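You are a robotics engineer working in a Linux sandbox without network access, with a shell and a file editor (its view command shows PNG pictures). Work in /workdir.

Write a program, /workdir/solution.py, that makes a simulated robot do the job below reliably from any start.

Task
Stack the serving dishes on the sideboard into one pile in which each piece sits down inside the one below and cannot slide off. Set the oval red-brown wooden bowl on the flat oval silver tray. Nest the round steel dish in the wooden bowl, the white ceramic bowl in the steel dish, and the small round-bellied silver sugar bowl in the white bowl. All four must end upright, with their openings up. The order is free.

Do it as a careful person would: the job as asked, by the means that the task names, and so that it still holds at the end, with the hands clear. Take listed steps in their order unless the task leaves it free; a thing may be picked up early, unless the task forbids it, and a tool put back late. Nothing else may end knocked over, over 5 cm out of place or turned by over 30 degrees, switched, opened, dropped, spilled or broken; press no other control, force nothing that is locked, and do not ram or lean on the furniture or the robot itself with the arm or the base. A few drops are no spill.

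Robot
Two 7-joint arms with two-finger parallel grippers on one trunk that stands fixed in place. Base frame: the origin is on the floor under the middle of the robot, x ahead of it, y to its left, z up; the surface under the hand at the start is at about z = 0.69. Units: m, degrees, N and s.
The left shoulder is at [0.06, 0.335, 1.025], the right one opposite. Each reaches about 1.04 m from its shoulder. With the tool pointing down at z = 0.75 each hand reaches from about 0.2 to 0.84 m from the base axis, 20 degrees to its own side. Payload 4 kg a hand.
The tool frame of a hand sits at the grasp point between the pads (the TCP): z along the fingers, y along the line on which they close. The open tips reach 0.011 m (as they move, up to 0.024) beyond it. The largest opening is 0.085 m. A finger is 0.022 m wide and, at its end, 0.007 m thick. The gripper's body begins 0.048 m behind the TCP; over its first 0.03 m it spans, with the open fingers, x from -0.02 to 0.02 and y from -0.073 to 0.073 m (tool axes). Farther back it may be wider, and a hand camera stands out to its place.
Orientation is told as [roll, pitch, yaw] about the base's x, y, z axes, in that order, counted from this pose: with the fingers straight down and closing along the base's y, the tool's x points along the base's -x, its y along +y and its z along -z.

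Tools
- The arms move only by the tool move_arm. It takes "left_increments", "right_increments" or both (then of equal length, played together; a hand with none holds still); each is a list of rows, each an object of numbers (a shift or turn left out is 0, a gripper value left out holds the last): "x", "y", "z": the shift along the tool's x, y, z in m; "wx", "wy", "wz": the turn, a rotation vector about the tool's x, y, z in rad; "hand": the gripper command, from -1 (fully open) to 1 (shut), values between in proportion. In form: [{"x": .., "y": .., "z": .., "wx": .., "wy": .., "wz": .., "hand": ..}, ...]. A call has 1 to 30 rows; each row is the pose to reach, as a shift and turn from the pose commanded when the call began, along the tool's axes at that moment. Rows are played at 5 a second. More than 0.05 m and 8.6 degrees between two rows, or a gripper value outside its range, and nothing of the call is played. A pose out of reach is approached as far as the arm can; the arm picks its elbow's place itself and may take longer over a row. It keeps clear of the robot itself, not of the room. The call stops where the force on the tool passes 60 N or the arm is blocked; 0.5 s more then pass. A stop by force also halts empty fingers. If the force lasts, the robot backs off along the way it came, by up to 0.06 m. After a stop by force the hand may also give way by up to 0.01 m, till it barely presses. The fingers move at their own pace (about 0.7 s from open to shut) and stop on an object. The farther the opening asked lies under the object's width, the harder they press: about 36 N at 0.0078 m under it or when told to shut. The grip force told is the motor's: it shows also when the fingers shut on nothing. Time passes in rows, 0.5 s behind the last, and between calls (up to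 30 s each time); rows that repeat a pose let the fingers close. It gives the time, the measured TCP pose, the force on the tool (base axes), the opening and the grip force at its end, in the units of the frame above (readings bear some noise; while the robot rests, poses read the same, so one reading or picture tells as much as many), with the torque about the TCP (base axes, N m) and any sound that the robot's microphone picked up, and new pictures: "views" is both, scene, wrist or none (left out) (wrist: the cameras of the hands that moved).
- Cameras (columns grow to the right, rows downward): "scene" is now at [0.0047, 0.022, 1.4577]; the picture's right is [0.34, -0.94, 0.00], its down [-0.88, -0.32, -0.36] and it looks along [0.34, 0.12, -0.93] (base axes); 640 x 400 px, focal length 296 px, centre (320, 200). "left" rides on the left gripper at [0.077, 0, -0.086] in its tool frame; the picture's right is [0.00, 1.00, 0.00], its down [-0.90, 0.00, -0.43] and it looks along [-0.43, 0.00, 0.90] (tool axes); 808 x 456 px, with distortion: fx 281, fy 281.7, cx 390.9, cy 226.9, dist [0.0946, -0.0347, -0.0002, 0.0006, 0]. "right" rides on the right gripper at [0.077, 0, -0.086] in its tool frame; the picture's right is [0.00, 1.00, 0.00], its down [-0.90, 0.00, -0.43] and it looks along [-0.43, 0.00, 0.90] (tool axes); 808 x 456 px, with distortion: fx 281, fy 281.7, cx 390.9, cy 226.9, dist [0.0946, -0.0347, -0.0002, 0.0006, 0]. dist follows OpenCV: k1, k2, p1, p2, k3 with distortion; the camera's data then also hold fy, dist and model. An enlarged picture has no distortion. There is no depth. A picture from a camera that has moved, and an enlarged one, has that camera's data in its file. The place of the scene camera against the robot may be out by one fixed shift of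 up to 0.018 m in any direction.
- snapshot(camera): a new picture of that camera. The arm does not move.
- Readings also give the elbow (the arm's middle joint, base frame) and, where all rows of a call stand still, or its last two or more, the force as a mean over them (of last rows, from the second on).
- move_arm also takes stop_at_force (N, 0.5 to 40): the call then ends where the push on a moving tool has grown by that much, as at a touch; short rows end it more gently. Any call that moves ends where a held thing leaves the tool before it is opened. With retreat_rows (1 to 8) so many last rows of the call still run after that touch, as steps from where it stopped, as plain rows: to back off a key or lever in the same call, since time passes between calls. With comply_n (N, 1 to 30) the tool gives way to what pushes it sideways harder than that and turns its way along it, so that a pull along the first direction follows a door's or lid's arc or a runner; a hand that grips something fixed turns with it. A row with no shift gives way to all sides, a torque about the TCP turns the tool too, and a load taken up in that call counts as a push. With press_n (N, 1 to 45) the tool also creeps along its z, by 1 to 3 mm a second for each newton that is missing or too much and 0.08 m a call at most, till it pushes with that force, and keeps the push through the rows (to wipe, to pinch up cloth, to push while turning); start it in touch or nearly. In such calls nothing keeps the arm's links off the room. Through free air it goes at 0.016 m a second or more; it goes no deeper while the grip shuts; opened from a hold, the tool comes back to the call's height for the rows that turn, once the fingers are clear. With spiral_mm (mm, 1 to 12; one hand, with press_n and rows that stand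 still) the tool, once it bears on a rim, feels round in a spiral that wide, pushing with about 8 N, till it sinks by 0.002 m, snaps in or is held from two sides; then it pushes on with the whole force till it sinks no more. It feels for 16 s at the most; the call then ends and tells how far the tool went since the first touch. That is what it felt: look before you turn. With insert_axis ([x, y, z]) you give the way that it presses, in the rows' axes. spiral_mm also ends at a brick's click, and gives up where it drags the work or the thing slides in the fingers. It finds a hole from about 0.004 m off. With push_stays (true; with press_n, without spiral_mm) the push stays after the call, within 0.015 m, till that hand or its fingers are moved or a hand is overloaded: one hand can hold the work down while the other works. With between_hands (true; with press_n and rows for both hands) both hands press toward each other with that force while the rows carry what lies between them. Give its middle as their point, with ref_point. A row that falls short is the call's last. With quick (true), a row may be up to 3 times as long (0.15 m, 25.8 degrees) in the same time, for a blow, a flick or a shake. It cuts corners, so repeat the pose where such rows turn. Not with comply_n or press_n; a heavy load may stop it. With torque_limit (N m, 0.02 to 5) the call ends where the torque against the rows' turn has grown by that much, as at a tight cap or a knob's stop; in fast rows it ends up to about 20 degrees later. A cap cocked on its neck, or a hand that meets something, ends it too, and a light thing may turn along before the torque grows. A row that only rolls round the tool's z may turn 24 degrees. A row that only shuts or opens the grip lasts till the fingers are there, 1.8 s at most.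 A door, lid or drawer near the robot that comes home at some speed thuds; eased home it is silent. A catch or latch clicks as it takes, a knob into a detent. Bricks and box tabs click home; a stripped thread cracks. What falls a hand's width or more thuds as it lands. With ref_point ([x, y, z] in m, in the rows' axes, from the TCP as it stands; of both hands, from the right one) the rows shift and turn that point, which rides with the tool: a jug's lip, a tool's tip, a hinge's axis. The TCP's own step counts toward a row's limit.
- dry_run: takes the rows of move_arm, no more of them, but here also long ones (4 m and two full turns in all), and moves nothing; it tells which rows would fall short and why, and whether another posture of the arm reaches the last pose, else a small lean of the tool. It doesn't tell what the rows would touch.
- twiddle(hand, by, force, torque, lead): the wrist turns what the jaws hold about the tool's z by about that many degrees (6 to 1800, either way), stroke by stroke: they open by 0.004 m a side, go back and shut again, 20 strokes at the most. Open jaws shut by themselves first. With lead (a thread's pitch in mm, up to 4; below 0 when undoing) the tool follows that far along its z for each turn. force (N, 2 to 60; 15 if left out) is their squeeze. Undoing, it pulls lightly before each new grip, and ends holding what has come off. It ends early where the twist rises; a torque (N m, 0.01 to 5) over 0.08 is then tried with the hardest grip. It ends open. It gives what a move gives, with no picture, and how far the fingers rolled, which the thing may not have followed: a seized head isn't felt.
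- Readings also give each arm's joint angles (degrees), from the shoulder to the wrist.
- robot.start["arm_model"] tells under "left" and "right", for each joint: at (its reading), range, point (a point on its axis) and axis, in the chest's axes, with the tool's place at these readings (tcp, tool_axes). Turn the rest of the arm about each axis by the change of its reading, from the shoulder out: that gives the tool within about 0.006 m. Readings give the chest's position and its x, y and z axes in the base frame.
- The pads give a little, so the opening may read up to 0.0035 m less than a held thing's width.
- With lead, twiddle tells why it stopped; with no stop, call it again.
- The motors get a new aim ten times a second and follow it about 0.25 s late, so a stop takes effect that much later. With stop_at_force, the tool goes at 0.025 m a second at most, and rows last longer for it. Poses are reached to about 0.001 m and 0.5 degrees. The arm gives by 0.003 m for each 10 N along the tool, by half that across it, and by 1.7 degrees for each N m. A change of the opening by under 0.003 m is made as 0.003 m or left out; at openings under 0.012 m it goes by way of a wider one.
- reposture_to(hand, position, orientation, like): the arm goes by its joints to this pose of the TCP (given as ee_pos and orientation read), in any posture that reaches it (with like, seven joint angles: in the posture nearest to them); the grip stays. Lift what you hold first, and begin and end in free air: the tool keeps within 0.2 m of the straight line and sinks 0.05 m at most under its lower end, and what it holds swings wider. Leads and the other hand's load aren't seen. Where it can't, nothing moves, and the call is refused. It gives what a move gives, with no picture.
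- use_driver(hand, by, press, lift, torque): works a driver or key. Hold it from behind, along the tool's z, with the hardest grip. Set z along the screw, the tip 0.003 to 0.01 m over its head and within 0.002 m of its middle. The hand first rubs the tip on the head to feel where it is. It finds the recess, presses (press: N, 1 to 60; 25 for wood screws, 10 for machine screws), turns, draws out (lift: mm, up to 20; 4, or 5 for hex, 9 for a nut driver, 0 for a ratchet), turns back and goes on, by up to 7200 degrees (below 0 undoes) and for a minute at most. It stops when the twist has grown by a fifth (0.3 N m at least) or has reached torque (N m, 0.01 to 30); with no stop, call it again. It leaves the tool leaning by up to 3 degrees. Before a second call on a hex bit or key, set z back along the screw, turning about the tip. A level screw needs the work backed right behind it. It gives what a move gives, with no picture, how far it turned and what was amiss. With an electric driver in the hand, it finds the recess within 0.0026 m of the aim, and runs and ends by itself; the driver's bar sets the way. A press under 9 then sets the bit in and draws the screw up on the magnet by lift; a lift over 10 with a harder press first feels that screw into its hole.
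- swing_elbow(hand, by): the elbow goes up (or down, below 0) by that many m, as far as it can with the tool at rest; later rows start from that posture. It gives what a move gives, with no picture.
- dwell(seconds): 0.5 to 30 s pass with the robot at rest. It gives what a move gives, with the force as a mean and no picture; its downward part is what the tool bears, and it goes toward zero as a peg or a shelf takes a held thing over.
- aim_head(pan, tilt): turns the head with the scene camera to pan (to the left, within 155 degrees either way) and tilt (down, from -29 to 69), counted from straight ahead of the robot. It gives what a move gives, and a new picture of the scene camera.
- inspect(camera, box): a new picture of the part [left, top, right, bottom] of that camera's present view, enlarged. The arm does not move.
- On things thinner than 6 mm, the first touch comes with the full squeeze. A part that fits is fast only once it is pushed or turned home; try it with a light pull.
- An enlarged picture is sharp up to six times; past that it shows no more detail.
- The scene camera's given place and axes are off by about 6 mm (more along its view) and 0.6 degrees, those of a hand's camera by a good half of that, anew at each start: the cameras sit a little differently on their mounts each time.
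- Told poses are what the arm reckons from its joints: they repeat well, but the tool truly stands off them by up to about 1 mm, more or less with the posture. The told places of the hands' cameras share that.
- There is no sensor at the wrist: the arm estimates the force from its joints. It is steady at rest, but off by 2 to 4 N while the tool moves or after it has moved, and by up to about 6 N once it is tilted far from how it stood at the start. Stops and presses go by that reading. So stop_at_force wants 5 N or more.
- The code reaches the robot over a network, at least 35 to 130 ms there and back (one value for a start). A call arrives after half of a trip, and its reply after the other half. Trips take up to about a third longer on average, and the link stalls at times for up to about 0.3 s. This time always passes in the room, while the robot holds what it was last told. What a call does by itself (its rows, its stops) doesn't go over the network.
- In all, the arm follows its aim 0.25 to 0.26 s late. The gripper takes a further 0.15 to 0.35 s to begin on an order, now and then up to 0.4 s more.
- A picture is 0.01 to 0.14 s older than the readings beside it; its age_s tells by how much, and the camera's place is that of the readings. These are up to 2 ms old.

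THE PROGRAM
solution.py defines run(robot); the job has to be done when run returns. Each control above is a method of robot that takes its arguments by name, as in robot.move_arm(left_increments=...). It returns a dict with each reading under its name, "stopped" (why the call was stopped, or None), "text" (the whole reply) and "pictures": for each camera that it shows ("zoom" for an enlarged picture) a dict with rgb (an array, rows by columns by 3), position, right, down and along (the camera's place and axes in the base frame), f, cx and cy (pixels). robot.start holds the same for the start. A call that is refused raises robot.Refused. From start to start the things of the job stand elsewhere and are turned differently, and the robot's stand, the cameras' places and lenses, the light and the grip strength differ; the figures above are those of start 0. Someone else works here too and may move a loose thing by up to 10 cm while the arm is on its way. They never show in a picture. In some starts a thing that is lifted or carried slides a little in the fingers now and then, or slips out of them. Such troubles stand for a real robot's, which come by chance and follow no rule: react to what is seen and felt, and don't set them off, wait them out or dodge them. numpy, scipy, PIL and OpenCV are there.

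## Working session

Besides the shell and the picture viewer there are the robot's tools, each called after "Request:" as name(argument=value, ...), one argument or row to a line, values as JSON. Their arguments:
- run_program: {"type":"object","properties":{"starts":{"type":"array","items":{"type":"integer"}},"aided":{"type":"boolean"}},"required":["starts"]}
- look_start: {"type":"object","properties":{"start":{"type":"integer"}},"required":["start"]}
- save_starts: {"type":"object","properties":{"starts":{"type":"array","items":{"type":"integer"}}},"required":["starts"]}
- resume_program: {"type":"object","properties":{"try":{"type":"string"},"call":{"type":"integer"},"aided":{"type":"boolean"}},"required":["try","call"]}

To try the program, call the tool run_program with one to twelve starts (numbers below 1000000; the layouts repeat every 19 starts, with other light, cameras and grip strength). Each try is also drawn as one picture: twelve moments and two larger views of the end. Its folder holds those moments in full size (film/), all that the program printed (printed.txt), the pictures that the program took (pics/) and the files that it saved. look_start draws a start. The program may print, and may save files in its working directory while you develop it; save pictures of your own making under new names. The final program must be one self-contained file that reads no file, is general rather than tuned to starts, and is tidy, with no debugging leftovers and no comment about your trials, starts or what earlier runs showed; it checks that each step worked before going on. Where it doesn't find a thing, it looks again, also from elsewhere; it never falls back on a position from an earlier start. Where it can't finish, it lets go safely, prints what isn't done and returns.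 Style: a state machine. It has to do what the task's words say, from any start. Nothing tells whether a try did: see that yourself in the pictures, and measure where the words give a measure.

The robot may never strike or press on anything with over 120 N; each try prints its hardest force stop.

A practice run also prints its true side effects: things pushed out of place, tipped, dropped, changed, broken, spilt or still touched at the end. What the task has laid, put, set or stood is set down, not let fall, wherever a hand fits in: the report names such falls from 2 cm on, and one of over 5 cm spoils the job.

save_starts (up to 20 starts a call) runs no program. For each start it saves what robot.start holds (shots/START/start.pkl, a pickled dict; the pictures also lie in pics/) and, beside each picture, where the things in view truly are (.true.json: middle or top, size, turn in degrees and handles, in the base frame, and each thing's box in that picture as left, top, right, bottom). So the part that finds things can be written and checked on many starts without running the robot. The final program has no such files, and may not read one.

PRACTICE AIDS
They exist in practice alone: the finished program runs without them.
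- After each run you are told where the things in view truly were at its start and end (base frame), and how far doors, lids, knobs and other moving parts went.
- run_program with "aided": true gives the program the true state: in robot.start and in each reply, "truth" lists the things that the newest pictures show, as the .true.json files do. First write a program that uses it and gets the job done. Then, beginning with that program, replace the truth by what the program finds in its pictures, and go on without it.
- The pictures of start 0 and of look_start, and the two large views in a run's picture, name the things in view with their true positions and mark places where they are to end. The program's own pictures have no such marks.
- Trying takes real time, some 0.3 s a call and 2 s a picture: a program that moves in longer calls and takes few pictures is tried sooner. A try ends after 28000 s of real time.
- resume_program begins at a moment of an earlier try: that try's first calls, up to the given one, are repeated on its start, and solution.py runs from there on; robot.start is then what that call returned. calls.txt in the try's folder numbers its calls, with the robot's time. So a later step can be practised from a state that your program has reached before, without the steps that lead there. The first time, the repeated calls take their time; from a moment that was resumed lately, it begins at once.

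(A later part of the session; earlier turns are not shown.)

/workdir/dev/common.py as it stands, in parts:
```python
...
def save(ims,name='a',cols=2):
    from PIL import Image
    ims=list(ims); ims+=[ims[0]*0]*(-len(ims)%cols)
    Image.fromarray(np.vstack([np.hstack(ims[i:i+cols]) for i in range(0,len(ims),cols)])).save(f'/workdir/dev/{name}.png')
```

Request:
run_program(
  starts=[133,134,135,136,137,138,139,140,141],
)

```text
start 133: the program ran to its end; ended at 341 s after 156 calls; force stops 0; side effects: none; picture: runs/045_start133/film.png
truly, at the start (base frame, m): wooden bowl middle [0.444, 0.001, 0.719], turned -98.0 degrees; silver tray middle [0.431, 0.326, 0.695], turned -92.0 degrees; steel parts dish middle [0.375, -0.277, 0.711], turned -81.0 degrees; wooden bowl top [0.444, 0.001, 0.698], turned -98.0 degrees; water bowl middle [0.622, -0.306, 0.719], turned 88.0 degrees; parts dish top [0.375, -0.277, 0.704], turned -81.0 degrees; silver sugar bowl middle [0.415, 0.549, 0.729], turned -150.0 degrees; water bowl top [0.622, -0.306, 0.695], turned 88.0 degrees; sealed napkin carton middle [0.588, 0.235, 0.764], turned -87.0 degrees; top left small parts cabinet drawer middle [0.609, -0.525, 0.938], slid to 0.0 (shut 0.0, open 0.125); napkin stand middle [0.588, 0.24, 0.767], turned -87.0 degrees; second left small parts cabinet drawer middle [0.609, -0.525, 0.865], slid to 0.0 (shut 0.0, open 0.125); third left small parts cabinet drawer middle [0.609, -0.525, 0.792], slid to 0.0 (shut 0.0, open 0.125); candle lantern middle [0.65, 0.003, 0.792], turned -86.0 degrees; pepper shaker middle [0.602, -0.181, 0.734], turned -90.0 degrees; pillar candle middle [0.65, 0.003, 0.751], turned -90.0 degrees
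truly, at the end (base frame, m): wooden bowl middle [0.43, 0.324, 0.722], turned -93.0 degrees; silver tray middle [0.431, 0.326, 0.695], turned -92.0 degrees; steel parts dish middle [0.43, 0.324, 0.738], turned -80.0 degrees; wooden bowl top [0.43, 0.324, 0.701], turned -93.0 degrees; water bowl middle [0.43, 0.324, 0.761], turned 126.0 degrees; parts dish top [0.43, 0.324, 0.731], turned -80.0 degrees; silver sugar bowl middle [0.424, 0.32, 0.775], turned -148.0 degrees; water bowl top [0.43, 0.324, 0.736], turned 126.0 degrees; top left small parts cabinet drawer middle [0.609, -0.525, 0.938], slid to 0.0 (shut 0.0, open 0.125); moth sticker middle [0.365, 0.145, 0.691], its own corners [[0.36, 0.191, 0.69], [0.32, 0.133, 0.69], [0.369, 0.099, 0.69], [0.409, 0.156, 0.69]], 100% lying open; sealed napkin carton middle [0.588, 0.235, 0.764], turned -87.0 degrees; second left small parts cabinet drawer middle [0.609, -0.525, 0.865], slid to 0.0 (shut 0.0, open 0.125); loudspeaker middle [0.599, 0.514, 0.825], turned -93.0 degrees
truly, parts that move: top left small parts cabinet drawer slides from 0 (shut) to 125 (open) mm: 0 at the start, 0 to 0 on the way, 0 at the end; second left small parts cabinet drawer slides from 0 (shut) to 125 (open) mm: 0 at the start, 0 to 0 on the way, 0 at the end; third left small parts cabinet drawer slides from 0 (shut) to 125 (open) mm: 0 at the start, 0 to 0 on the way, 0 at the end; top second small parts cabinet drawer slides from 0 (shut) to 125 (open) mm: 0 at the start, 0 to 0 on the way, 0 at the end; second second small parts cabinet drawer slides from 0 (shut) to 125 (open) mm: 0 at the start, 0 to 0 on the way, 0 at the end; bottom left small parts cabinet drawer slides from 0 (shut) to 125 (open) mm: 0 at the start, 0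 to 0 on the way, 0 at the end; speaker volume knob turns from 0 (shut) to 270 (open) degrees: 0 at the start, 0 to 0 on the way, 0 at the end; top third small parts cabinet drawer slides from 0 (shut) to 125 (open) mm: 0 at the start, 0 to 0 on the way, 0 at the end
The pile is complete.

start 134: the program ran to its end; ended at 376 s after 172 calls; force stops 0; side effects: none; picture: runs/045_start134/film.png
truly, at the start (base frame, m): wooden bowl middle [0.394, -0.149, 0.719], turned -98.0 degrees; silver tray middle [0.381, 0.176, 0.695], turned -92.0 degrees; steel parts dish middle [0.384, -0.452, 0.711], turned 4.0 degrees; wooden bowl top [0.394, -0.149, 0.698], turned -98.0 degrees; water bowl middle [0.591, -0.52, 0.719], turned -52.0 degrees; parts dish top [0.384, -0.452, 0.704], turned 4.0 degrees; silver sugar bowl middle [0.313, 0.469, 0.729], turned 76.0 degrees; water bowl top [0.591, -0.52, 0.695], turned -52.0 degrees; top left small parts cabinet drawer middle [0.559, -0.675, 0.938], slid to 0.0 (shut 0.0, open 0.125); second left small parts cabinet drawer middle [0.559, -0.675, 0.865], slid to 0.0 (shut 0.0, open 0.125); top second small parts cabinet drawer middle [0.559, -0.772, 0.938], slid to 0.0 (shut 0.0, open 0.125); third left small parts cabinet drawer middle [0.559, -0.675, 0.792], slid to 0.0 (shut 0.0, open 0.125); second second small parts cabinet drawer middle [0.559, -0.772, 0.865], slid to 0.0 (shut 0.0, open 0.125); sealed napkin carton middle [0.538, 0.085, 0.764], turned -87.0 degrees; moth sticker middle [0.315, -0.005, 0.691], its own corners [[0.31, 0.041, 0.69], [0.27, -0.017, 0.69], [0.319, -0.051, 0.69], [0.359, 0.006, 0.69]], 100% lying open; bottom left small parts cabinet drawer middle [0.559,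 -0.675, 0.719], slid to 0.0 (shut 0.0, open 0.125)
truly, at the end (base frame, m): wooden bowl middle [0.381, 0.179, 0.722], turned -85.0 degrees; silver tray middle [0.381, 0.176, 0.695], turned -92.0 degrees; steel parts dish middle [0.382, 0.175, 0.736], turned 13.0 degrees; water bowl middle [0.381, 0.176, 0.76], turned 17.0 degrees; parts dish top [0.382, 0.174, 0.729], turned 13.0 degrees; silver sugar bowl middle [0.381, 0.179, 0.774], turned 83.0 degrees; water bowl top [0.382, 0.176, 0.736], turned 17.0 degrees; loudspeaker middle [0.549, 0.364, 0.825], turned -93.0 degrees; speaker volume knob middle [0.455, 0.399, 0.736], turned to 0.0 degrees (shut 0.0, open 270.0); pepper shaker middle [0.552, -0.331, 0.734], turned -90.0 degrees; salt shaker middle [0.564, -0.281, 0.734], turned -90.0 degrees
truly, parts that move: top left small parts cabinet drawer slides from 0 (shut) to 125 (open) mm: 0 at the start, 0 to 0 on the way, 0 at the end; second left small parts cabinet drawer slides from 0 (shut) to 125 (open) mm: 0 at the start, 0 to 0 on the way, 0 at the end; top second small parts cabinet drawer slides from 0 (shut) to 125 (open) mm: 0 at the start, 0 to 0 on the way, 0 at the end; third left small parts cabinet drawer slides from 0 (shut) to 125 (open) mm: 0 at the start, 0 to 0 on the way, 0 at the end; second second small parts cabinet drawer slides from 0 (shut) to 125 (open) mm: 0 at the start, 0 to 0 on the way, 0 at the end; bottom left small parts cabinet drawer slides from 0 (shut) to 125 (open) mm: 0 at the start, 0 to 0 on the way, 0 at the end; third second small parts cabinet drawer slides from 0 (shut) to 125 (open) mm: 0 at the start, 0 to 0 on the way, 0 at the end; speaker volume knob turns from 0 (shut) to 270 (open) degrees: 0 at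 the start, 0 to 0 on the way, 0 at the end
The steel dish isn't where it was.
The pile is complete.

start 135: the program ran to its end; ended at 362 s after 160 calls; force stops 0; side effects: none; picture: runs/045_start135/film.png
truly, at the start (base frame, m): wooden bowl middle [0.334, -0.183, 0.719], turned -88.0 degrees; silver tray middle [0.364, 0.237, 0.695], turned -85.0 degrees; steel parts dish middle [0.358, -0.51, 0.711], turned -58.0 degrees; wooden bowl top [0.334, -0.183, 0.698], turned -88.0 degrees; water bowl middle [0.606, -0.483, 0.719], turned -140.0 degrees; parts dish top [0.358, -0.51, 0.704], turned -58.0 degrees; silver sugar bowl middle [0.365, 0.482, 0.729], turned 11.0 degrees; water bowl top [0.606, -0.483, 0.695], turned -140.0 degrees; top left small parts cabinet drawer middle [0.559, -0.675, 0.938], slid to 0.0 (shut 0.0, open 0.125); second left small parts cabinet drawer middle [0.559, -0.675, 0.865], slid to 0.0 (shut 0.0, open 0.125); top second small parts cabinet drawer middle [0.559, -0.772, 0.938], slid to 0.0 (shut 0.0, open 0.125); second second small parts cabinet drawer middle [0.559, -0.772, 0.865], slid to 0.0 (shut 0.0, open 0.125); third left small parts cabinet drawer middle [0.559, -0.675, 0.792], slid to 0.0 (shut 0.0, open 0.125); sealed napkin carton middle [0.538, 0.085, 0.764], turned -87.0 degrees; moth sticker middle [0.315, -0.005, 0.691], its own corners [[0.31, 0.041, 0.69], [0.27, -0.017, 0.69], [0.319, -0.051, 0.69], [0.359, 0.006, 0.69]], 100% lying open; top third small parts cabinet drawer middle [0.559, -0.869, 0.938], slid to 0.0 (shut 0.0, open 0.125)
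truly, at the end (base frame, m): wooden bowl middle [0.364, 0.237, 0.722], turned -84.0 degrees; silver tray middle [0.364, 0.237, 0.695], turned -85.0 degrees; steel parts dish middle [0.364, 0.236, 0.738], turned -49.0 degrees; wooden bowl top [0.364, 0.237, 0.701], turned -84.0 degrees; water bowl middle [0.364, 0.235, 0.764], turned -88.0 degrees; parts dish top [0.364, 0.236, 0.731], turned -49.0 degrees; silver sugar bowl middle [0.369, 0.247, 0.779], turned 11.0 degrees; water bowl top [0.365, 0.235, 0.74], turned -88.0 degrees; loudspeaker middle [0.549, 0.364, 0.825], turned -93.0 degrees; speaker volume knob middle [0.455, 0.399, 0.736], turned to 0.0 degrees (shut 0.0, open 270.0); pepper shaker middle [0.552, -0.331, 0.734], turned -90.0 degrees; salt shaker middle [0.564, -0.281, 0.734], turned -90.0 degrees
truly, parts that move: top left small parts cabinet drawer slides from 0 (shut) to 125 (open) mm: 0 at the start, 0 to 0 on the way, 0 at the end; second left small parts cabinet drawer slides from 0 (shut) to 125 (open) mm: 0 at the start, 0 to 0 on the way, 0 at the end; top second small parts cabinet drawer slides from 0 (shut) to 125 (open) mm: 0 at the start, 0 to 0 on the way, 0 at the end; second second small parts cabinet drawer slides from 0 (shut) to 125 (open) mm: 0 at the start, 0 to 0 on the way, 0 at the end; third left small parts cabinet drawer slides from 0 (shut) to 125 (open) mm: 0 at the start, 0 to 0 on the way, 0 at the end; top third small parts cabinet drawer slides from 0 (shut) to 125 (open) mm: 0 at the start, 0 to 0 on the way, 0 at the end; third second small parts cabinet drawer slides from 0 (shut) to 125 (open) mm: 0 at the start, 0 to 0 on the way, 0 at the end; speaker volume knob turns from 0 (shut) to 270 (open) degrees: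 0 at the start, 0 to 0 on the way, 0 at the end
The pile is complete.

start 136: the program ran to its end; ended at 349 s after 156 calls; force stops 0; side effects: none; picture: runs/045_start136/film.png
truly, at the start (base frame, m): wooden bowl middle [0.394, -0.199, 0.719], turned -98.0 degrees; silver tray middle [0.381, 0.126, 0.695], turned -92.0 degrees; steel parts dish middle [0.342, -0.552, 0.711], turned -145.0 degrees; wooden bowl top [0.394, -0.199, 0.698], turned -98.0 degrees; water bowl middle [0.561, -0.587, 0.719], turned 105.0 degrees; parts dish top [0.342, -0.552, 0.704], turned -145.0 degrees; silver sugar bowl middle [0.36, 0.429, 0.729], turned 35.0 degrees; water bowl top [0.561, -0.587, 0.695], turned 105.0 degrees; top left small parts cabinet drawer middle [0.559, -0.724, 0.938], slid to 0.0 (shut 0.0, open 0.125); second left small parts cabinet drawer middle [0.559, -0.724, 0.865], slid to 0.0 (shut 0.0, open 0.125); top second small parts cabinet drawer middle [0.559, -0.821, 0.938], slid to 0.0 (shut 0.0, open 0.125); third left small parts cabinet drawer middle [0.559, -0.724, 0.792], slid to 0.0 (shut 0.0, open 0.125); second second small parts cabinet drawer middle [0.559, -0.821, 0.865], slid to 0.0 (shut 0.0, open 0.125); bottom left small parts cabinet drawer middle [0.559, -0.724, 0.719], slid to 0.0 (shut 0.0, open 0.125); sealed napkin carton middle [0.537, 0.035, 0.764], turned -87.0 degrees; third second small parts cabinet drawer middle [0.559, -0.821, 0.792], slid to 0.0 (shut 0.0, open 0.125)
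truly, at the end (base frame, m): wooden bowl middle [0.38, 0.126, 0.722], turned -93.0 degrees; silver tray middle [0.381, 0.126, 0.695], turned -92.0 degrees; steel parts dish middle [0.38, 0.123, 0.735], turned -147.0 degrees; water bowl middle [0.38, 0.126, 0.761], turned 177.0 degrees; parts dish top [0.38, 0.123, 0.728], turned -147.0 degrees; silver sugar bowl middle [0.383, 0.13, 0.776], turned 32.0 degrees; water bowl top [0.38, 0.125, 0.737], turned 177.0 degrees; loudspeaker middle [0.549, 0.314, 0.825], turned -93.0 degrees; speaker volume knob middle [0.455, 0.349, 0.736], turned to 0.0 degrees (shut 0.0, open 270.0); pepper shaker middle [0.552, -0.38, 0.734], turned -90.0 degrees; salt shaker middle [0.564, -0.331, 0.734], turned -90.0 degrees
truly, parts that move: top left small parts cabinet drawer slides from 0 (shut) to 125 (open) mm: 0 at the start, 0 to 0 on the way, 0 at the end; second left small parts cabinet drawer slides from 0 (shut) to 125 (open) mm: 0 at the start, 0 to 0 on the way, 0 at the end; top second small parts cabinet drawer slides from 0 (shut) to 125 (open) mm: 0 at the start, 0 to 0 on the way, 0 at the end; third left small parts cabinet drawer slides from 0 (shut) to 125 (open) mm: 0 at the start, 0 to 0 on the way, 0 at the end; second second small parts cabinet drawer slides from 0 (shut) to 125 (open) mm: 0 at the start, 0 to 0 on the way, 0 at the end; bottom left small parts cabinet drawer slides from 0 (shut) to 125 (open) mm: 0 at the start, 0 to 0 on the way, 0 at the end; third second small parts cabinet drawer slides from 0 (shut) to 125 (open) mm: 0 at the start, 0 to 0 on the way, 0 at the end; speaker volume knob turns from 0 (shut) to 270 (open) degrees: 0 at the start, 0 to 0 on the way, 0 at the end
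The pile is complete.

start 137: the program ran to its end; ended at 414 s after 180 calls; force stops 0; side effects: none; picture: runs/045_start137/film.png
truly, at the start (base frame, m): wooden bowl middle [0.394, -0.149, 0.719], turned -98.0 degrees; silver tray middle [0.381, 0.176, 0.695], turned -92.0 degrees; steel parts dish middle [0.375, -0.395, 0.711], turned 179.0 degrees; wooden bowl top [0.394, -0.149, 0.698], turned -98.0 degrees; water bowl middle [0.597, -0.481, 0.719], turned -22.0 degrees; parts dish top [0.375, -0.395, 0.704], turned 179.0 degrees; silver sugar bowl middle [0.325, 0.393, 0.729], turned 176.0 degrees; water bowl top [0.597, -0.481, 0.695], turned -22.0 degrees; moth sticker middle [0.315, -0.005, 0.691], its own corners [[0.31, 0.041, 0.69], [0.27, -0.017, 0.69], [0.319, -0.051, 0.69], [0.359, 0.006, 0.69]], 100% lying open; top left small parts cabinet drawer middle [0.559, -0.675, 0.938], slid to 0.0 (shut 0.0, open 0.125); sealed napkin carton middle [0.538, 0.085, 0.764], turned -87.0 degrees; napkin stand middle [0.538, 0.09, 0.767], turned -87.0 degrees; second left small parts cabinet drawer middle [0.559, -0.675, 0.865], slid to 0.0 (shut 0.0, open 0.125); candle lantern middle [0.6, -0.147, 0.792], turned -86.0 degrees; pillar candle middle [0.6, -0.147, 0.751], turned -90.0 degrees; top second small parts cabinet drawer middle [0.559, -0.772, 0.938], slid to 0.0 (shut 0.0, open 0.125)
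truly, at the end (base frame, m): wooden bowl middle [0.379, 0.179, 0.722], turned -87.0 degrees; silver tray middle [0.381, 0.176, 0.695], turned -92.0 degrees; steel parts dish middle [0.378, 0.181, 0.738], turned -179.0 degrees; wooden bowl top [0.379, 0.179, 0.701], turned -87.0 degrees; water bowl middle [0.379, 0.181, 0.765], turned 15.0 degrees; parts dish top [0.378, 0.181, 0.731], turned -179.0 degrees; silver sugar bowl middle [0.37, 0.18, 0.778], turned -180.0 degrees; water bowl top [0.38, 0.181, 0.74], turned 15.0 degrees; loudspeaker middle [0.549, 0.364, 0.825], turned -93.0 degrees; speaker volume knob middle [0.455, 0.399, 0.736], turned to 0.0 degrees (shut 0.0, open 270.0); pepper shaker middle [0.552, -0.331, 0.734], turned -90.0 degrees; salt shaker middle [0.564, -0.281, 0.734], turned -90.0 degrees
truly, parts that move: top left small parts cabinet drawer slides from 0 (shut) to 125 (open) mm: 0 at the start, 0 to 0 on the way, 0 at the end; second left small parts cabinet drawer slides from 0 (shut) to 125 (open) mm: 0 at the start, 0 to 0 on the way, 0 at the end; top second small parts cabinet drawer slides from 0 (shut) to 125 (open) mm: 0 at the start, 0 to 0 on the way, 0 at the end; third left small parts cabinet drawer slides from 0 (shut) to 125 (open) mm: 0 at the start, 0 to 0 on the way, 0 at the end; speaker volume knob turns from 0 (shut) to 270 (open) degrees: 0 at the start, 0 to 0 on the way, 0 at the end; second second small parts cabinet drawer slides from 0 (shut) to 125 (open) mm: 0 at the start, 0 to 0 on the way, 0 at the end; top third small parts cabinet drawer slides from 0 (shut) to 125 (open) mm: 0 at the start, 0 to 0 on the way, 0 at the end; third second small parts cabinet drawer slides from 0 (shut) to 125 (open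) mm: 0 at the start, 0 to 0 on the way, 0 at the end
The steel dish slipped out.
The pile is complete.

start 138: the program ran to its end; ended at 344 s after 157 calls; force stops 0; side effects: none; picture: runs/045_start138/film.png
truly, at the start (base frame, m): wooden bowl middle [0.428, -0.177, 0.719], turned 90.0 degrees; silver tray middle [0.431, 0.126, 0.695], turned -92.0 degrees; steel parts dish middle [0.399, -0.48, 0.711], turned -126.0 degrees; wooden bowl top [0.428, -0.177, 0.698], turned 90.0 degrees; water bowl middle [0.61, -0.53, 0.719], turned -90.0 degrees; parts dish top [0.399, -0.48, 0.704], turned -126.0 degrees; silver sugar bowl middle [0.386, 0.374, 0.729], turned -95.0 degrees; water bowl top [0.61, -0.53, 0.695], turned -90.0 degrees; top left small parts cabinet drawer middle [0.609, -0.725, 0.938], slid to 0.0 (shut 0.0, open 0.125); moth sticker middle [0.365, -0.055, 0.691], its own corners [[0.36, -0.009, 0.69], [0.32, -0.067, 0.69], [0.369, -0.101, 0.69], [0.409, -0.044, 0.69]], 100% lying open; sealed napkin carton middle [0.587, 0.035, 0.764], turned -87.0 degrees; second left small parts cabinet drawer middle [0.609, -0.725, 0.865], slid to 0.0 (shut 0.0, open 0.125); top second small parts cabinet drawer middle [0.609, -0.822, 0.938], slid to 0.0 (shut 0.0, open 0.125); napkin stand middle [0.588, 0.04, 0.767], turned -87.0 degrees; third left small parts cabinet drawer middle [0.609, -0.725, 0.792], slid to 0.0 (shut 0.0, open 0.125); second second small parts cabinet drawer middle [0.609, -0.822, 0.865], slid to 0.0 (shut 0.0, open 0.125)
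truly, at the end (base frame, m): wooden bowl middle [0.431, 0.127, 0.722], turned 89.0 degrees; silver tray middle [0.431, 0.126, 0.695], turned -92.0 degrees; steel parts dish middle [0.431, 0.124, 0.738], turned -131.0 degrees; wooden bowl top [0.431, 0.127, 0.701], turned 89.0 degrees; water bowl middle [0.431, 0.126, 0.764], turned -44.0 degrees; parts dish top [0.431, 0.124, 0.731], turned -131.0 degrees; silver sugar bowl middle [0.435, 0.127, 0.779], turned -84.0 degrees; water bowl top [0.431, 0.126, 0.74], turned -44.0 degrees; loudspeaker middle [0.599, 0.314, 0.825], turned -93.0 degrees; speaker volume knob middle [0.505, 0.349, 0.736], turned to 0.0 degrees (shut 0.0, open 270.0)
truly, parts that move: top left small parts cabinet drawer slides from 0 (shut) to 125 (open) mm: 0 at the start, 0 to 0 on the way, 0 at the end; second left small parts cabinet drawer slides from 0 (shut) to 125 (open) mm: 0 at the start, 0 to 0 on the way, 0 at the end; top second small parts cabinet drawer slides from 0 (shut) to 125 (open) mm: 0 at the start, 0 to 0 on the way, 0 at the end; third left small parts cabinet drawer slides from 0 (shut) to 125 (open) mm: 0 at the start, 0 to 0 on the way, 0 at the end; second second small parts cabinet drawer slides from 0 (shut) to 125 (open) mm: 0 at the start, 0 to 0 on the way, 0 at the end; speaker volume knob turns from 0 (shut) to 270 (open) degrees: 0 at the start, 0 to 0 on the way, 0 at the end; top third small parts cabinet drawer slides from 0 (shut) to 125 (open) mm: 0 at the start, 0 to 0 on the way, 0 at the end; top sideboard drawer slides from 0 (shut) to 300 (open) mm: 0 at the start, 0 to 0 on the way, 0 at the end
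The pile is complete.

start 139: the program ran to its end; ended at 361 s after 161 calls; force stops 0; side effects: none; picture: runs/045_start139/film.png
truly, at the start (base frame, m): wooden bowl middle [0.394, -0.099, 0.719], turned -98.0 degrees; silver tray middle [0.381, 0.226, 0.695], turned -92.0 degrees; steel parts dish middle [0.369, -0.598, 0.711], turned 71.0 degrees; wooden bowl top [0.394, -0.099, 0.698], turned -98.0 degrees; water bowl middle [0.589, -0.434, 0.719], turned -88.0 degrees; parts dish top [0.369, -0.598, 0.704], turned 71.0 degrees; silver sugar bowl middle [0.376, 0.455, 0.729], turned -108.0 degrees; water bowl top [0.589, -0.434, 0.695], turned -88.0 degrees; top left small parts cabinet drawer middle [0.559, -0.625, 0.938], slid to 0.0 (shut 0.0, open 0.125); second left small parts cabinet drawer middle [0.559, -0.625, 0.865], slid to 0.0 (shut 0.0, open 0.125); moth sticker middle [0.315, 0.045, 0.691], its own corners [[0.31, 0.091, 0.69], [0.27, 0.033, 0.69], [0.319, -0.001, 0.69], [0.359, 0.056, 0.69]], 100% lying open; sealed napkin carton middle [0.538, 0.135, 0.764], turned -87.0 degrees; top second small parts cabinet drawer middle [0.559, -0.722, 0.938], slid to 0.0 (shut 0.0, open 0.125); napkin stand middle [0.538, 0.14, 0.767], turned -87.0 degrees; candle lantern middle [0.6, -0.097, 0.792], turned -86.0 degrees; third left small parts cabinet drawer middle [0.559, -0.625, 0.792], slid to 0.0 (shut 0.0, open 0.125)
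truly, at the end (base frame, m): wooden bowl middle [0.38, 0.228, 0.722], turned -91.0 degrees; silver tray middle [0.381, 0.226, 0.695], turned -92.0 degrees; steel parts dish middle [0.381, 0.228, 0.738], turned 80.0 degrees; wooden bowl top [0.38, 0.228, 0.701], turned -91.0 degrees; water bowl middle [0.38, 0.227, 0.761], turned -25.0 degrees; parts dish top [0.381, 0.228, 0.731], turned 80.0 degrees; silver sugar bowl middle [0.378, 0.221, 0.775], turned -98.0 degrees; water bowl top [0.38, 0.228, 0.737], turned -25.0 degrees; loudspeaker middle [0.549, 0.414, 0.825], turned -93.0 degrees; speaker volume knob middle [0.455, 0.449, 0.736], turned to 0.0 degrees (shut 0.0, open 270.0); sealed napkin carton middle [0.538, 0.135, 0.764], turned -87.0 degrees; pepper shaker middle [0.552, -0.281, 0.734], turned -90.0 degrees; top left small parts cabinet drawer middle [0.559, -0.625, 0.938], slid to 0.0 (shut 0.0, open 0.125); salt shaker middle [0.564, -0.231, 0.734], turned -90.0 degrees
truly, parts that move: top left small parts cabinet drawer slides from 0 (shut) to 125 (open) mm: 0 at the start, 0 to 0 on the way, 0 at the end; second left small parts cabinet drawer slides from 0 (shut) to 125 (open) mm: 0 at the start, 0 to 0 on the way, 0 at the end; top second small parts cabinet drawer slides from 0 (shut) to 125 (open) mm: 0 at the start, 0 to 0 on the way, 0 at the end; third left small parts cabinet drawer slides from 0 (shut) to 125 (open) mm: 0 at the start, 0 to 0 on the way, 0 at the end; second second small parts cabinet drawer slides from 0 (shut) to 125 (open) mm: 0 at the start, 0 to 0 on the way, 0 at the end; speaker volume knob turns from 0 (shut) to 270 (open) degrees: 0 at the start, 0 to 0 on the way, 0 at the end; top third small parts cabinet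 drawer slides from 0 (shut) to 125 (open) mm: 0 at the start, 0 to 0 on the way, 0 at the end; third second small parts cabinet drawer slides from 0 (shut) to 125 (open) mm: 0 at the start, 0 to 0 on the way, 0 at the end
The pile is complete.

start 140: the program ran to its end; ended at 368 s after 160 calls; force stops 0; side effects: none; picture: runs/045_start140/film.png
truly, at the start (base frame, m): wooden bowl middle [0.314, -0.202, 0.719], turned 66.0 degrees; silver tray middle [0.331, 0.176, 0.695], turned -92.0 degrees; steel parts dish middle [0.32, -0.543, 0.711], turned 34.0 degrees; wooden bowl top [0.314, -0.202, 0.698], turned 66.0 degrees; water bowl middle [0.561, -0.543, 0.719], turned 78.0 degrees; parts dish top [0.32, -0.543, 0.704], turned 34.0 degrees; silver sugar bowl middle [0.349, 0.534, 0.729], turned -77.0 degrees; water bowl top [0.561, -0.543, 0.695], turned 78.0 degrees; top left small parts cabinet drawer middle [0.509, -0.675, 0.938], slid to 0.0 (shut 0.0, open 0.125); second left small parts cabinet drawer middle [0.509, -0.675, 0.865], slid to 0.0 (shut 0.0, open 0.125); pepper shaker middle [0.502, -0.331, 0.734], turned -90.0 degrees; third left small parts cabinet drawer middle [0.509, -0.675, 0.792], slid to 0.0 (shut 0.0, open 0.125); salt shaker middle [0.514, -0.281, 0.734], turned -90.0 degrees; sealed napkin carton middle [0.488, 0.085, 0.764], turned -87.0 degrees; top second small parts cabinet drawer middle [0.509, -0.772, 0.938], slid to 0.0 (shut 0.0, open 0.125); bottom left small parts cabinet drawer middle [0.509, -0.675, 0.719], slid to 0.0 (shut 0.0, open 0.125)
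truly, at the end (base frame, m): wooden bowl middle [0.329, 0.176, 0.722], turned 90.0 degrees; silver tray middle [0.331, 0.176, 0.695], turned -92.0 degrees; steel parts dish middle [0.329, 0.177, 0.738], turned -52.0 degrees; wooden bowl top [0.329, 0.176, 0.701], turned 90.0 degrees; water bowl middle [0.329, 0.176, 0.765], turned 141.0 degrees; parts dish top [0.329, 0.177, 0.731], turned -52.0 degrees; silver sugar bowl middle [0.331, 0.171, 0.779], turned -73.0 degrees; water bowl top [0.33, 0.176, 0.74], turned 141.0 degrees; loudspeaker middle [0.499, 0.364, 0.825], turned -93.0 degrees; speaker volume knob middle [0.405, 0.399, 0.736], turned to 0.0 degrees (shut 0.0, open 270.0); pepper shaker middle [0.502, -0.331, 0.734], turned -90.0 degrees; salt shaker middle [0.514, -0.281, 0.734], turned -90.0 degrees; sealed napkin carton middle [0.488, 0.085, 0.764], turned -87.0 degrees; candle lantern middle [0.55, -0.147, 0.792], turned -86.0 degrees; pillar candle middle [0.55, -0.147, 0.751], turned -90.0 degrees
truly, parts that move: top left small parts cabinet drawer slides from 0 (shut) to 125 (open) mm: 0 at the start, 0 to 0 on the way, 0 at the end; second left small parts cabinet drawer slides from 0 (shut) to 125 (open) mm: 0 at the start, 0 to 0 on the way, 0 at the end; third left small parts cabinet drawer slides from 0 (shut) to 125 (open) mm: 0 at the start, 0 to 0 on the way, 0 at the end; top second small parts cabinet drawer slides from 0 (shut) to 125 (open) mm: 0 at the start, 0 to 0 on the way, 0 at the end; bottom left small parts cabinet drawer slides from 0 (shut) to 125 (open) mm: 0 at the start, 0 to 0 on the way, 0 at the end; speaker volume knob turns from 0 (shut) to 270 (open) degrees: 0 at the start, 0 to 0 on the way, 0 at the end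; second second small parts cabinet drawer slides from 0 (shut) to 125 (open) mm: 0 at the start, 0 to 0 on the way, 0 at the end; top third small parts cabinet drawer slides from 0 (shut) to 125 (open) mm: 0 at the start, 0 to 0 on the way, 0 at the end
The pile is complete.

start 141: the program ran to its end; ended at 368 s after 162 calls; force stops 0; side effects: none; picture: runs/045_start141/film.png
truly, at the start (base frame, m): wooden bowl middle [0.358, -0.24, 0.719], turned 112.0 degrees; silver tray middle [0.381, 0.176, 0.695], turned -92.0 degrees; steel parts dish middle [0.35, -0.629, 0.711], turned -87.0 degrees; wooden bowl top [0.358, -0.24, 0.698], turned 112.0 degrees; water bowl middle [0.553, -0.533, 0.719], turned -180.0 degrees; parts dish top [0.35, -0.629, 0.704], turned -87.0 degrees; silver sugar bowl middle [0.383, 0.457, 0.729], turned -77.0 degrees; water bowl top [0.553, -0.533, 0.695], turned -180.0 degrees; top left small parts cabinet drawer middle [0.559, -0.675, 0.938], slid to 0.0 (shut 0.0, open 0.125); sealed napkin carton middle [0.538, 0.085, 0.764], turned -87.0 degrees; moth sticker middle [0.315, -0.005, 0.691], its own corners [[0.31, 0.041, 0.69], [0.27, -0.017, 0.69], [0.319, -0.051, 0.69], [0.359, 0.006, 0.69]], 100% lying open; second left small parts cabinet drawer middle [0.559, -0.675, 0.865], slid to 0.0 (shut 0.0, open 0.125); napkin stand middle [0.538, 0.09, 0.767], turned -87.0 degrees; candle lantern middle [0.6, -0.147, 0.792], turned -86.0 degrees; pillar candle middle [0.6, -0.147, 0.751], turned -90.0 degrees; top second small parts cabinet drawer middle [0.559, -0.772, 0.938], slid to 0.0 (shut 0.0, open 0.125)
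truly, at the end (base frame, m): wooden bowl middle [0.38, 0.178, 0.722], turned -90.0 degrees; silver tray middle [0.381, 0.176, 0.695], turned -92.0 degrees; steel parts dish middle [0.381, 0.177, 0.738], turned -56.0 degrees; wooden bowl top [0.38, 0.178, 0.701], turned -90.0 degrees; water bowl middle [0.38, 0.178, 0.764], turned -16.0 degrees; parts dish top [0.381, 0.177, 0.731], turned -56.0 degrees; silver sugar bowl middle [0.383, 0.171, 0.778], turned -72.0 degrees; water bowl top [0.379, 0.178, 0.74], turned -16.0 degrees; loudspeaker middle [0.549, 0.364, 0.825], turned -93.0 degrees; speaker volume knob middle [0.455, 0.399, 0.736], turned to 0.0 degrees (shut 0.0, open 270.0); pepper shaker middle [0.552, -0.331, 0.734], turned -90.0 degrees; salt shaker middle [0.564, -0.281, 0.734], turned -90.0 degrees
truly, parts that move: top left small parts cabinet drawer slides from 0 (shut) to 125 (open) mm: 0 at the start, 0 to 0 on the way, 0 at the end; second left small parts cabinet drawer slides from 0 (shut) to 125 (open) mm: 0 at the start, 0 to 0 on the way, 0 at the end; top second small parts cabinet drawer slides from 0 (shut) to 125 (open) mm: 0 at the start, 0 to 0 on the way, 0 at the end; speaker volume knob turns from 0 (shut) to 270 (open) degrees: 0 at the start, 0 to 0 on the way, 0 at the end; third left small parts cabinet drawer slides from 0 (shut) to 125 (open) mm: 0 at the start, 0 to 0 on the way, 0 at the end; second second small parts cabinet drawer slides from 0 (shut) to 125 (open) mm: 0 at the start, 0 to 0 on the way, 0 at the end; top third small parts cabinet drawer slides from 0 (shut) to 125 (open) mm: 0 at the start, 0 to 0 on the way, 0 at the end; third second small parts cabinet drawer slides from 0 (shut) to 125 (open)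 mm: 0 at the start, 0 to 0 on the way, 0 at the end
The pile is complete.
```

```bash
cd /workdir && cmp solution.py final_039.py && echo same && wc -l solution.py && ls runs | tail -40 && ls runs/045_*/film | head -30
```

```text
same
1333 solution.py
039_start117
039_start118
039_start119
039_start120
039_start121
040_start122
040_start123
040_start124
040_start125
040_start126
040_start127
040_start128
040_start129
041_start130
041_start131
041_start132
042_start116
042_start129
042_start131
042_start19
042_start50
042_start96
043_start39
043_start40
043_start43
043_start44
043_start45
043_start46
043_start47
043_start49
044_start45
045_start133
045_start134
045_start135
045_start136
045_start137
045_start138
045_start139
045_start140
045_start141
runs/045_start133/film:
00_0s.png
01_18s.png
02_40s.png
03_80s.png
04_96s.png
05_124s.png
06_147s.png
07_187s.png
08_224s.png
09_251s.png
10_298s.png
11_341s.png

runs/045_start134/film:
00_0s.png
01_33s.png
02_53s.png
03_88s.png
04_108s.png
05_134s.png
06_161s.png
07_199s.png
08_243s.png
09_274s.png
10_323s.png
11_376s.png

runs/045_start135/film:
00_0s.png
```

```bash
cd /workdir && python3 - <<'E'
import glob
from PIL import Image, ImageDraw
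fs=[]
for p in ('039','040','041','045'):
    for d in sorted(glob.glob(f'runs/{p}_start*')):
        f=sorted(glob.glob(d+'/film/11_*.png'))
        if f: fs.append((d.split('start')[1],f[0]))
print(len(fs), Image.open(fs[0][1]).size)
last=fs[-12:]
W,H=640,400
m=Image.new('RGB',(W*3,H*4))
for i,(s,f) in enumerate(last):
    im=Image.open(f).convert('RGB').resize((W,H))
    ImageDraw.Draw(im).text((5,5),s,fill=(255,255,0))
    m.paste(im,((i%3)*W,(i//3)*H))
m.save('/tmp/end_montage_last.png')
E
ls runs/045_start141; ls runs/045_start141/pics | tail -5; tail -15 runs/045_start141/printed.txt
```

```text
28 (640, 400)
calls.txt
film
film.png
pics
printed.txt
solution.py
184_right.png
191_left.json
191_left.png
192_right.json
192_right.png
The pile is complete.
```

View /tmp/end_montage_last.png

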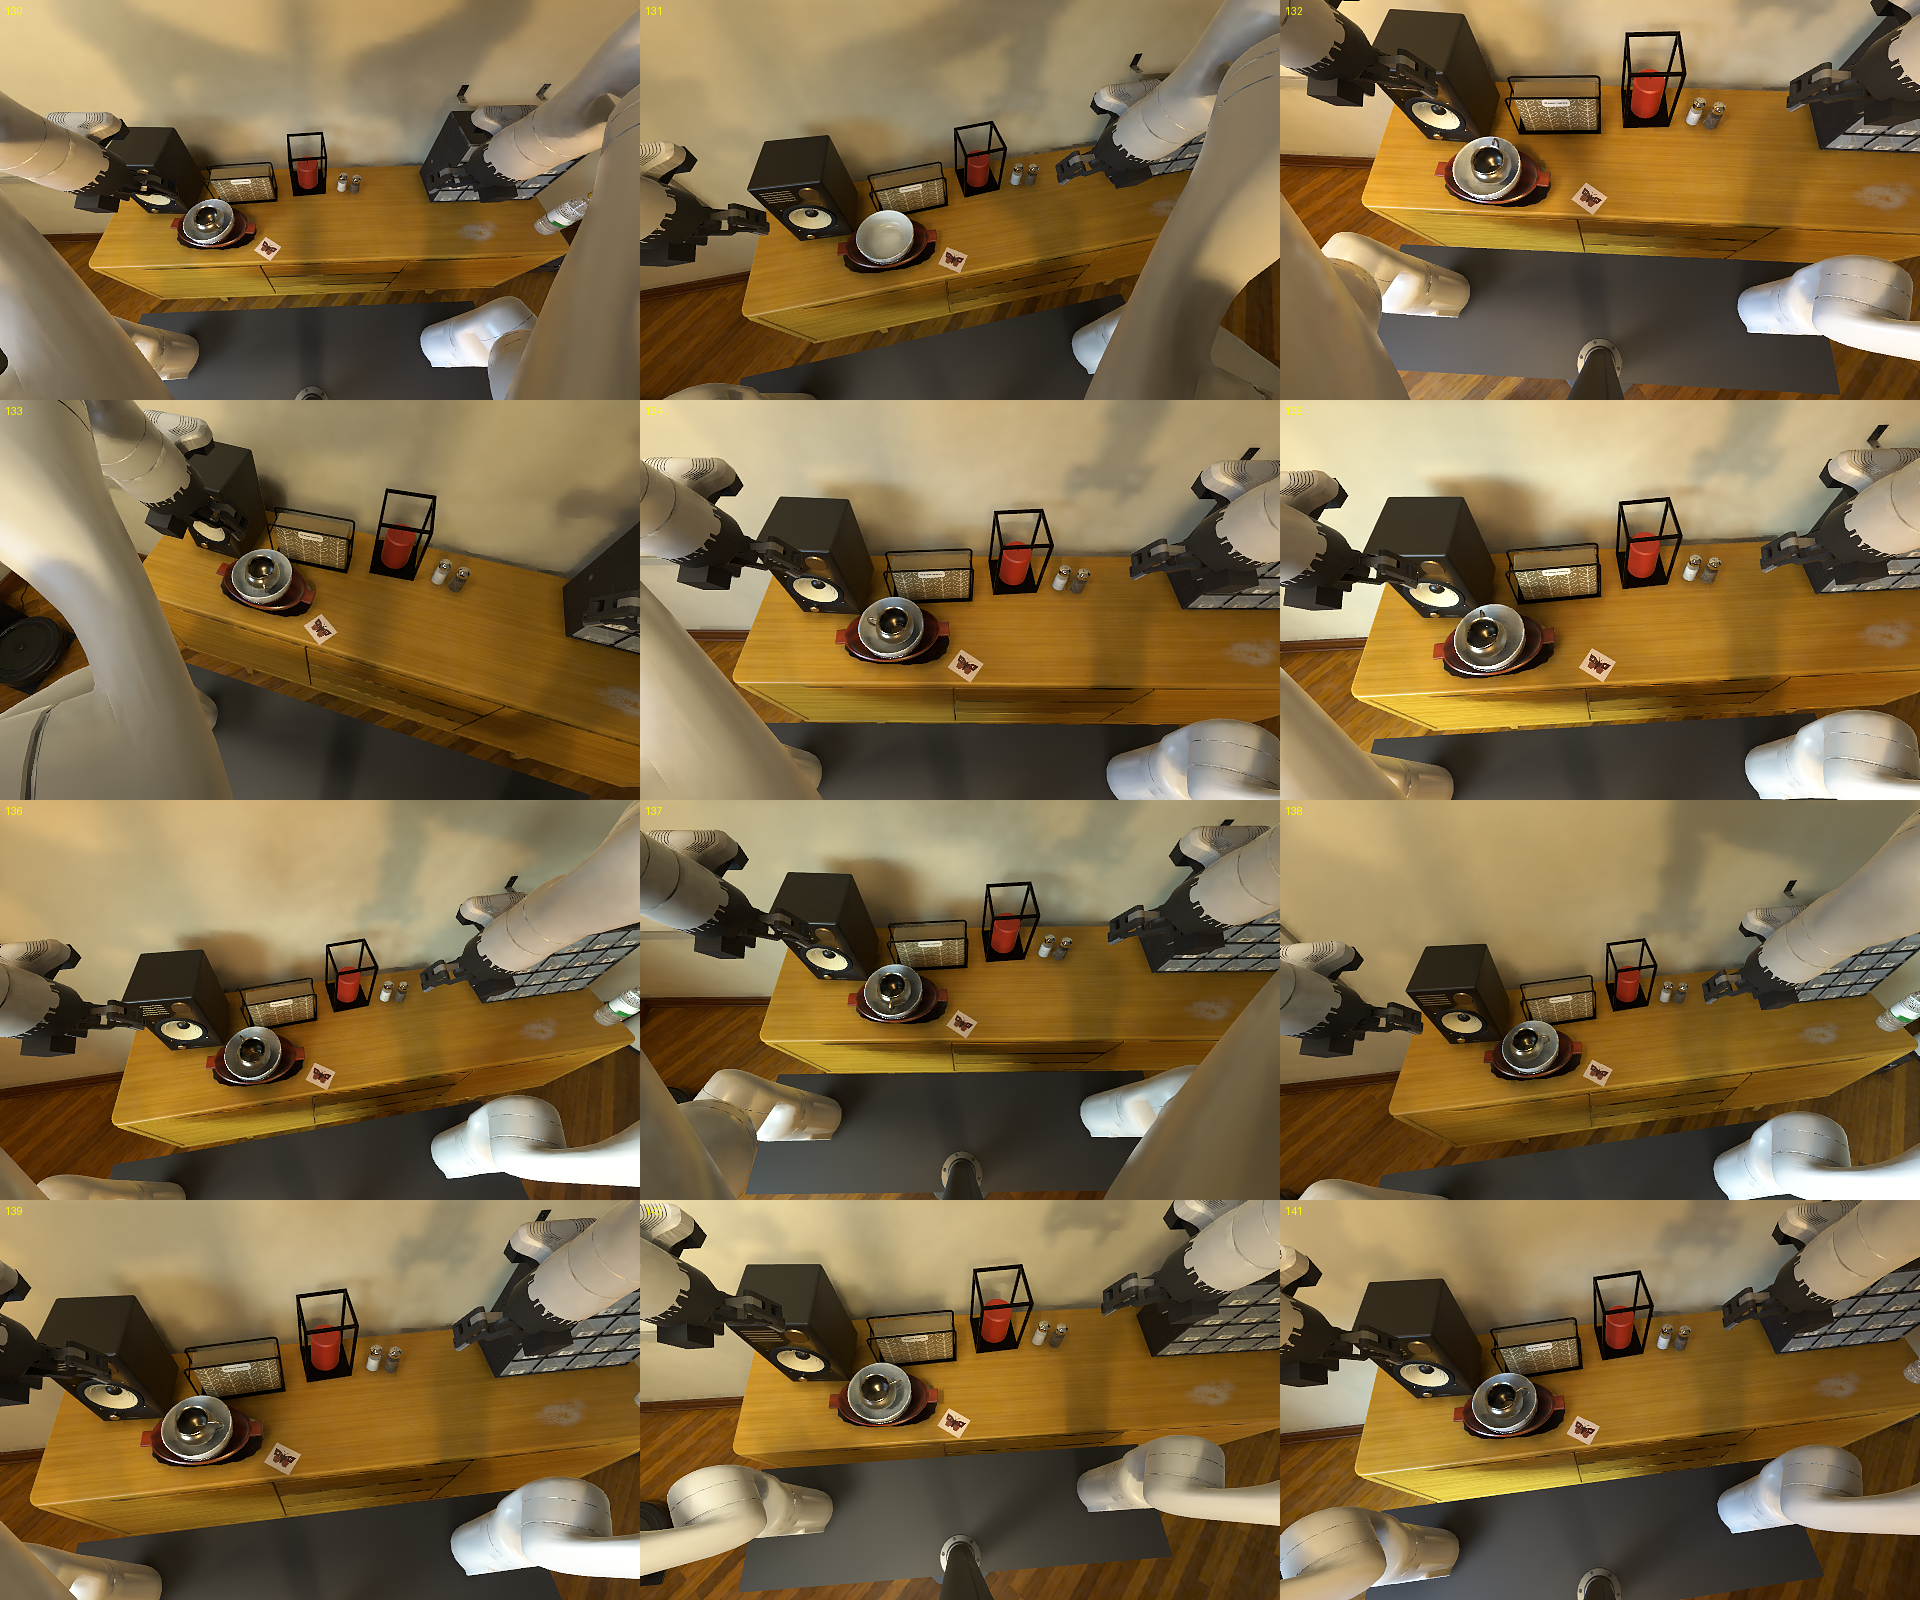

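```bash
cd /workdir && python3 - <<'E'
import glob
from PIL import Image, ImageDraw
ds=['runs/041_start132']+sorted(glob.glob('runs/045_start*'))
W,H=606,342
m=Image.new('RGB',(W*3,H*4))
for i,d in enumerate(ds):
    f=sorted(glob.glob(d+'/pics/*_left.png'))[-1]
    im=Image.open(f).convert('RGB').resize((W,H))
    ImageDraw.Draw(im).text((5,5),d.split('start')[1]+' '+f.split('/')[-1],fill=(255,255,0))
    m.paste(im,((i%3)*W,(i//3)*H))
    print(d, open(d+'/printed.txt').read().strip().replace('\n',' | '))
m.save('/tmp/end_hand_last.png')
E
for d in runs/039_* runs/040_* runs/041_* runs/045_*; do cmp -s $d/solution.py solution.py || echo "differs $d"; done; echo checked; grep -nE "open\(|truth|imwrite|\.save\(|pickle|start [0-9]" solution.py
```

```text
runs/041_start132 The sugar bowl isn't where it was. | The pile is complete.
runs/045_start133 The pile is complete.
runs/045_start134 The steel dish isn't where it was. | The pile is complete.
runs/045_start135 The pile is complete.
runs/045_start136 The pile is complete.
runs/045_start137 The steel dish slipped out. | The pile is complete.
runs/045_start138 The pile is complete.
runs/045_start139 The pile is complete.
runs/045_start140 The pile is complete.
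runs/045_start141 The pile is complete.
checked
```

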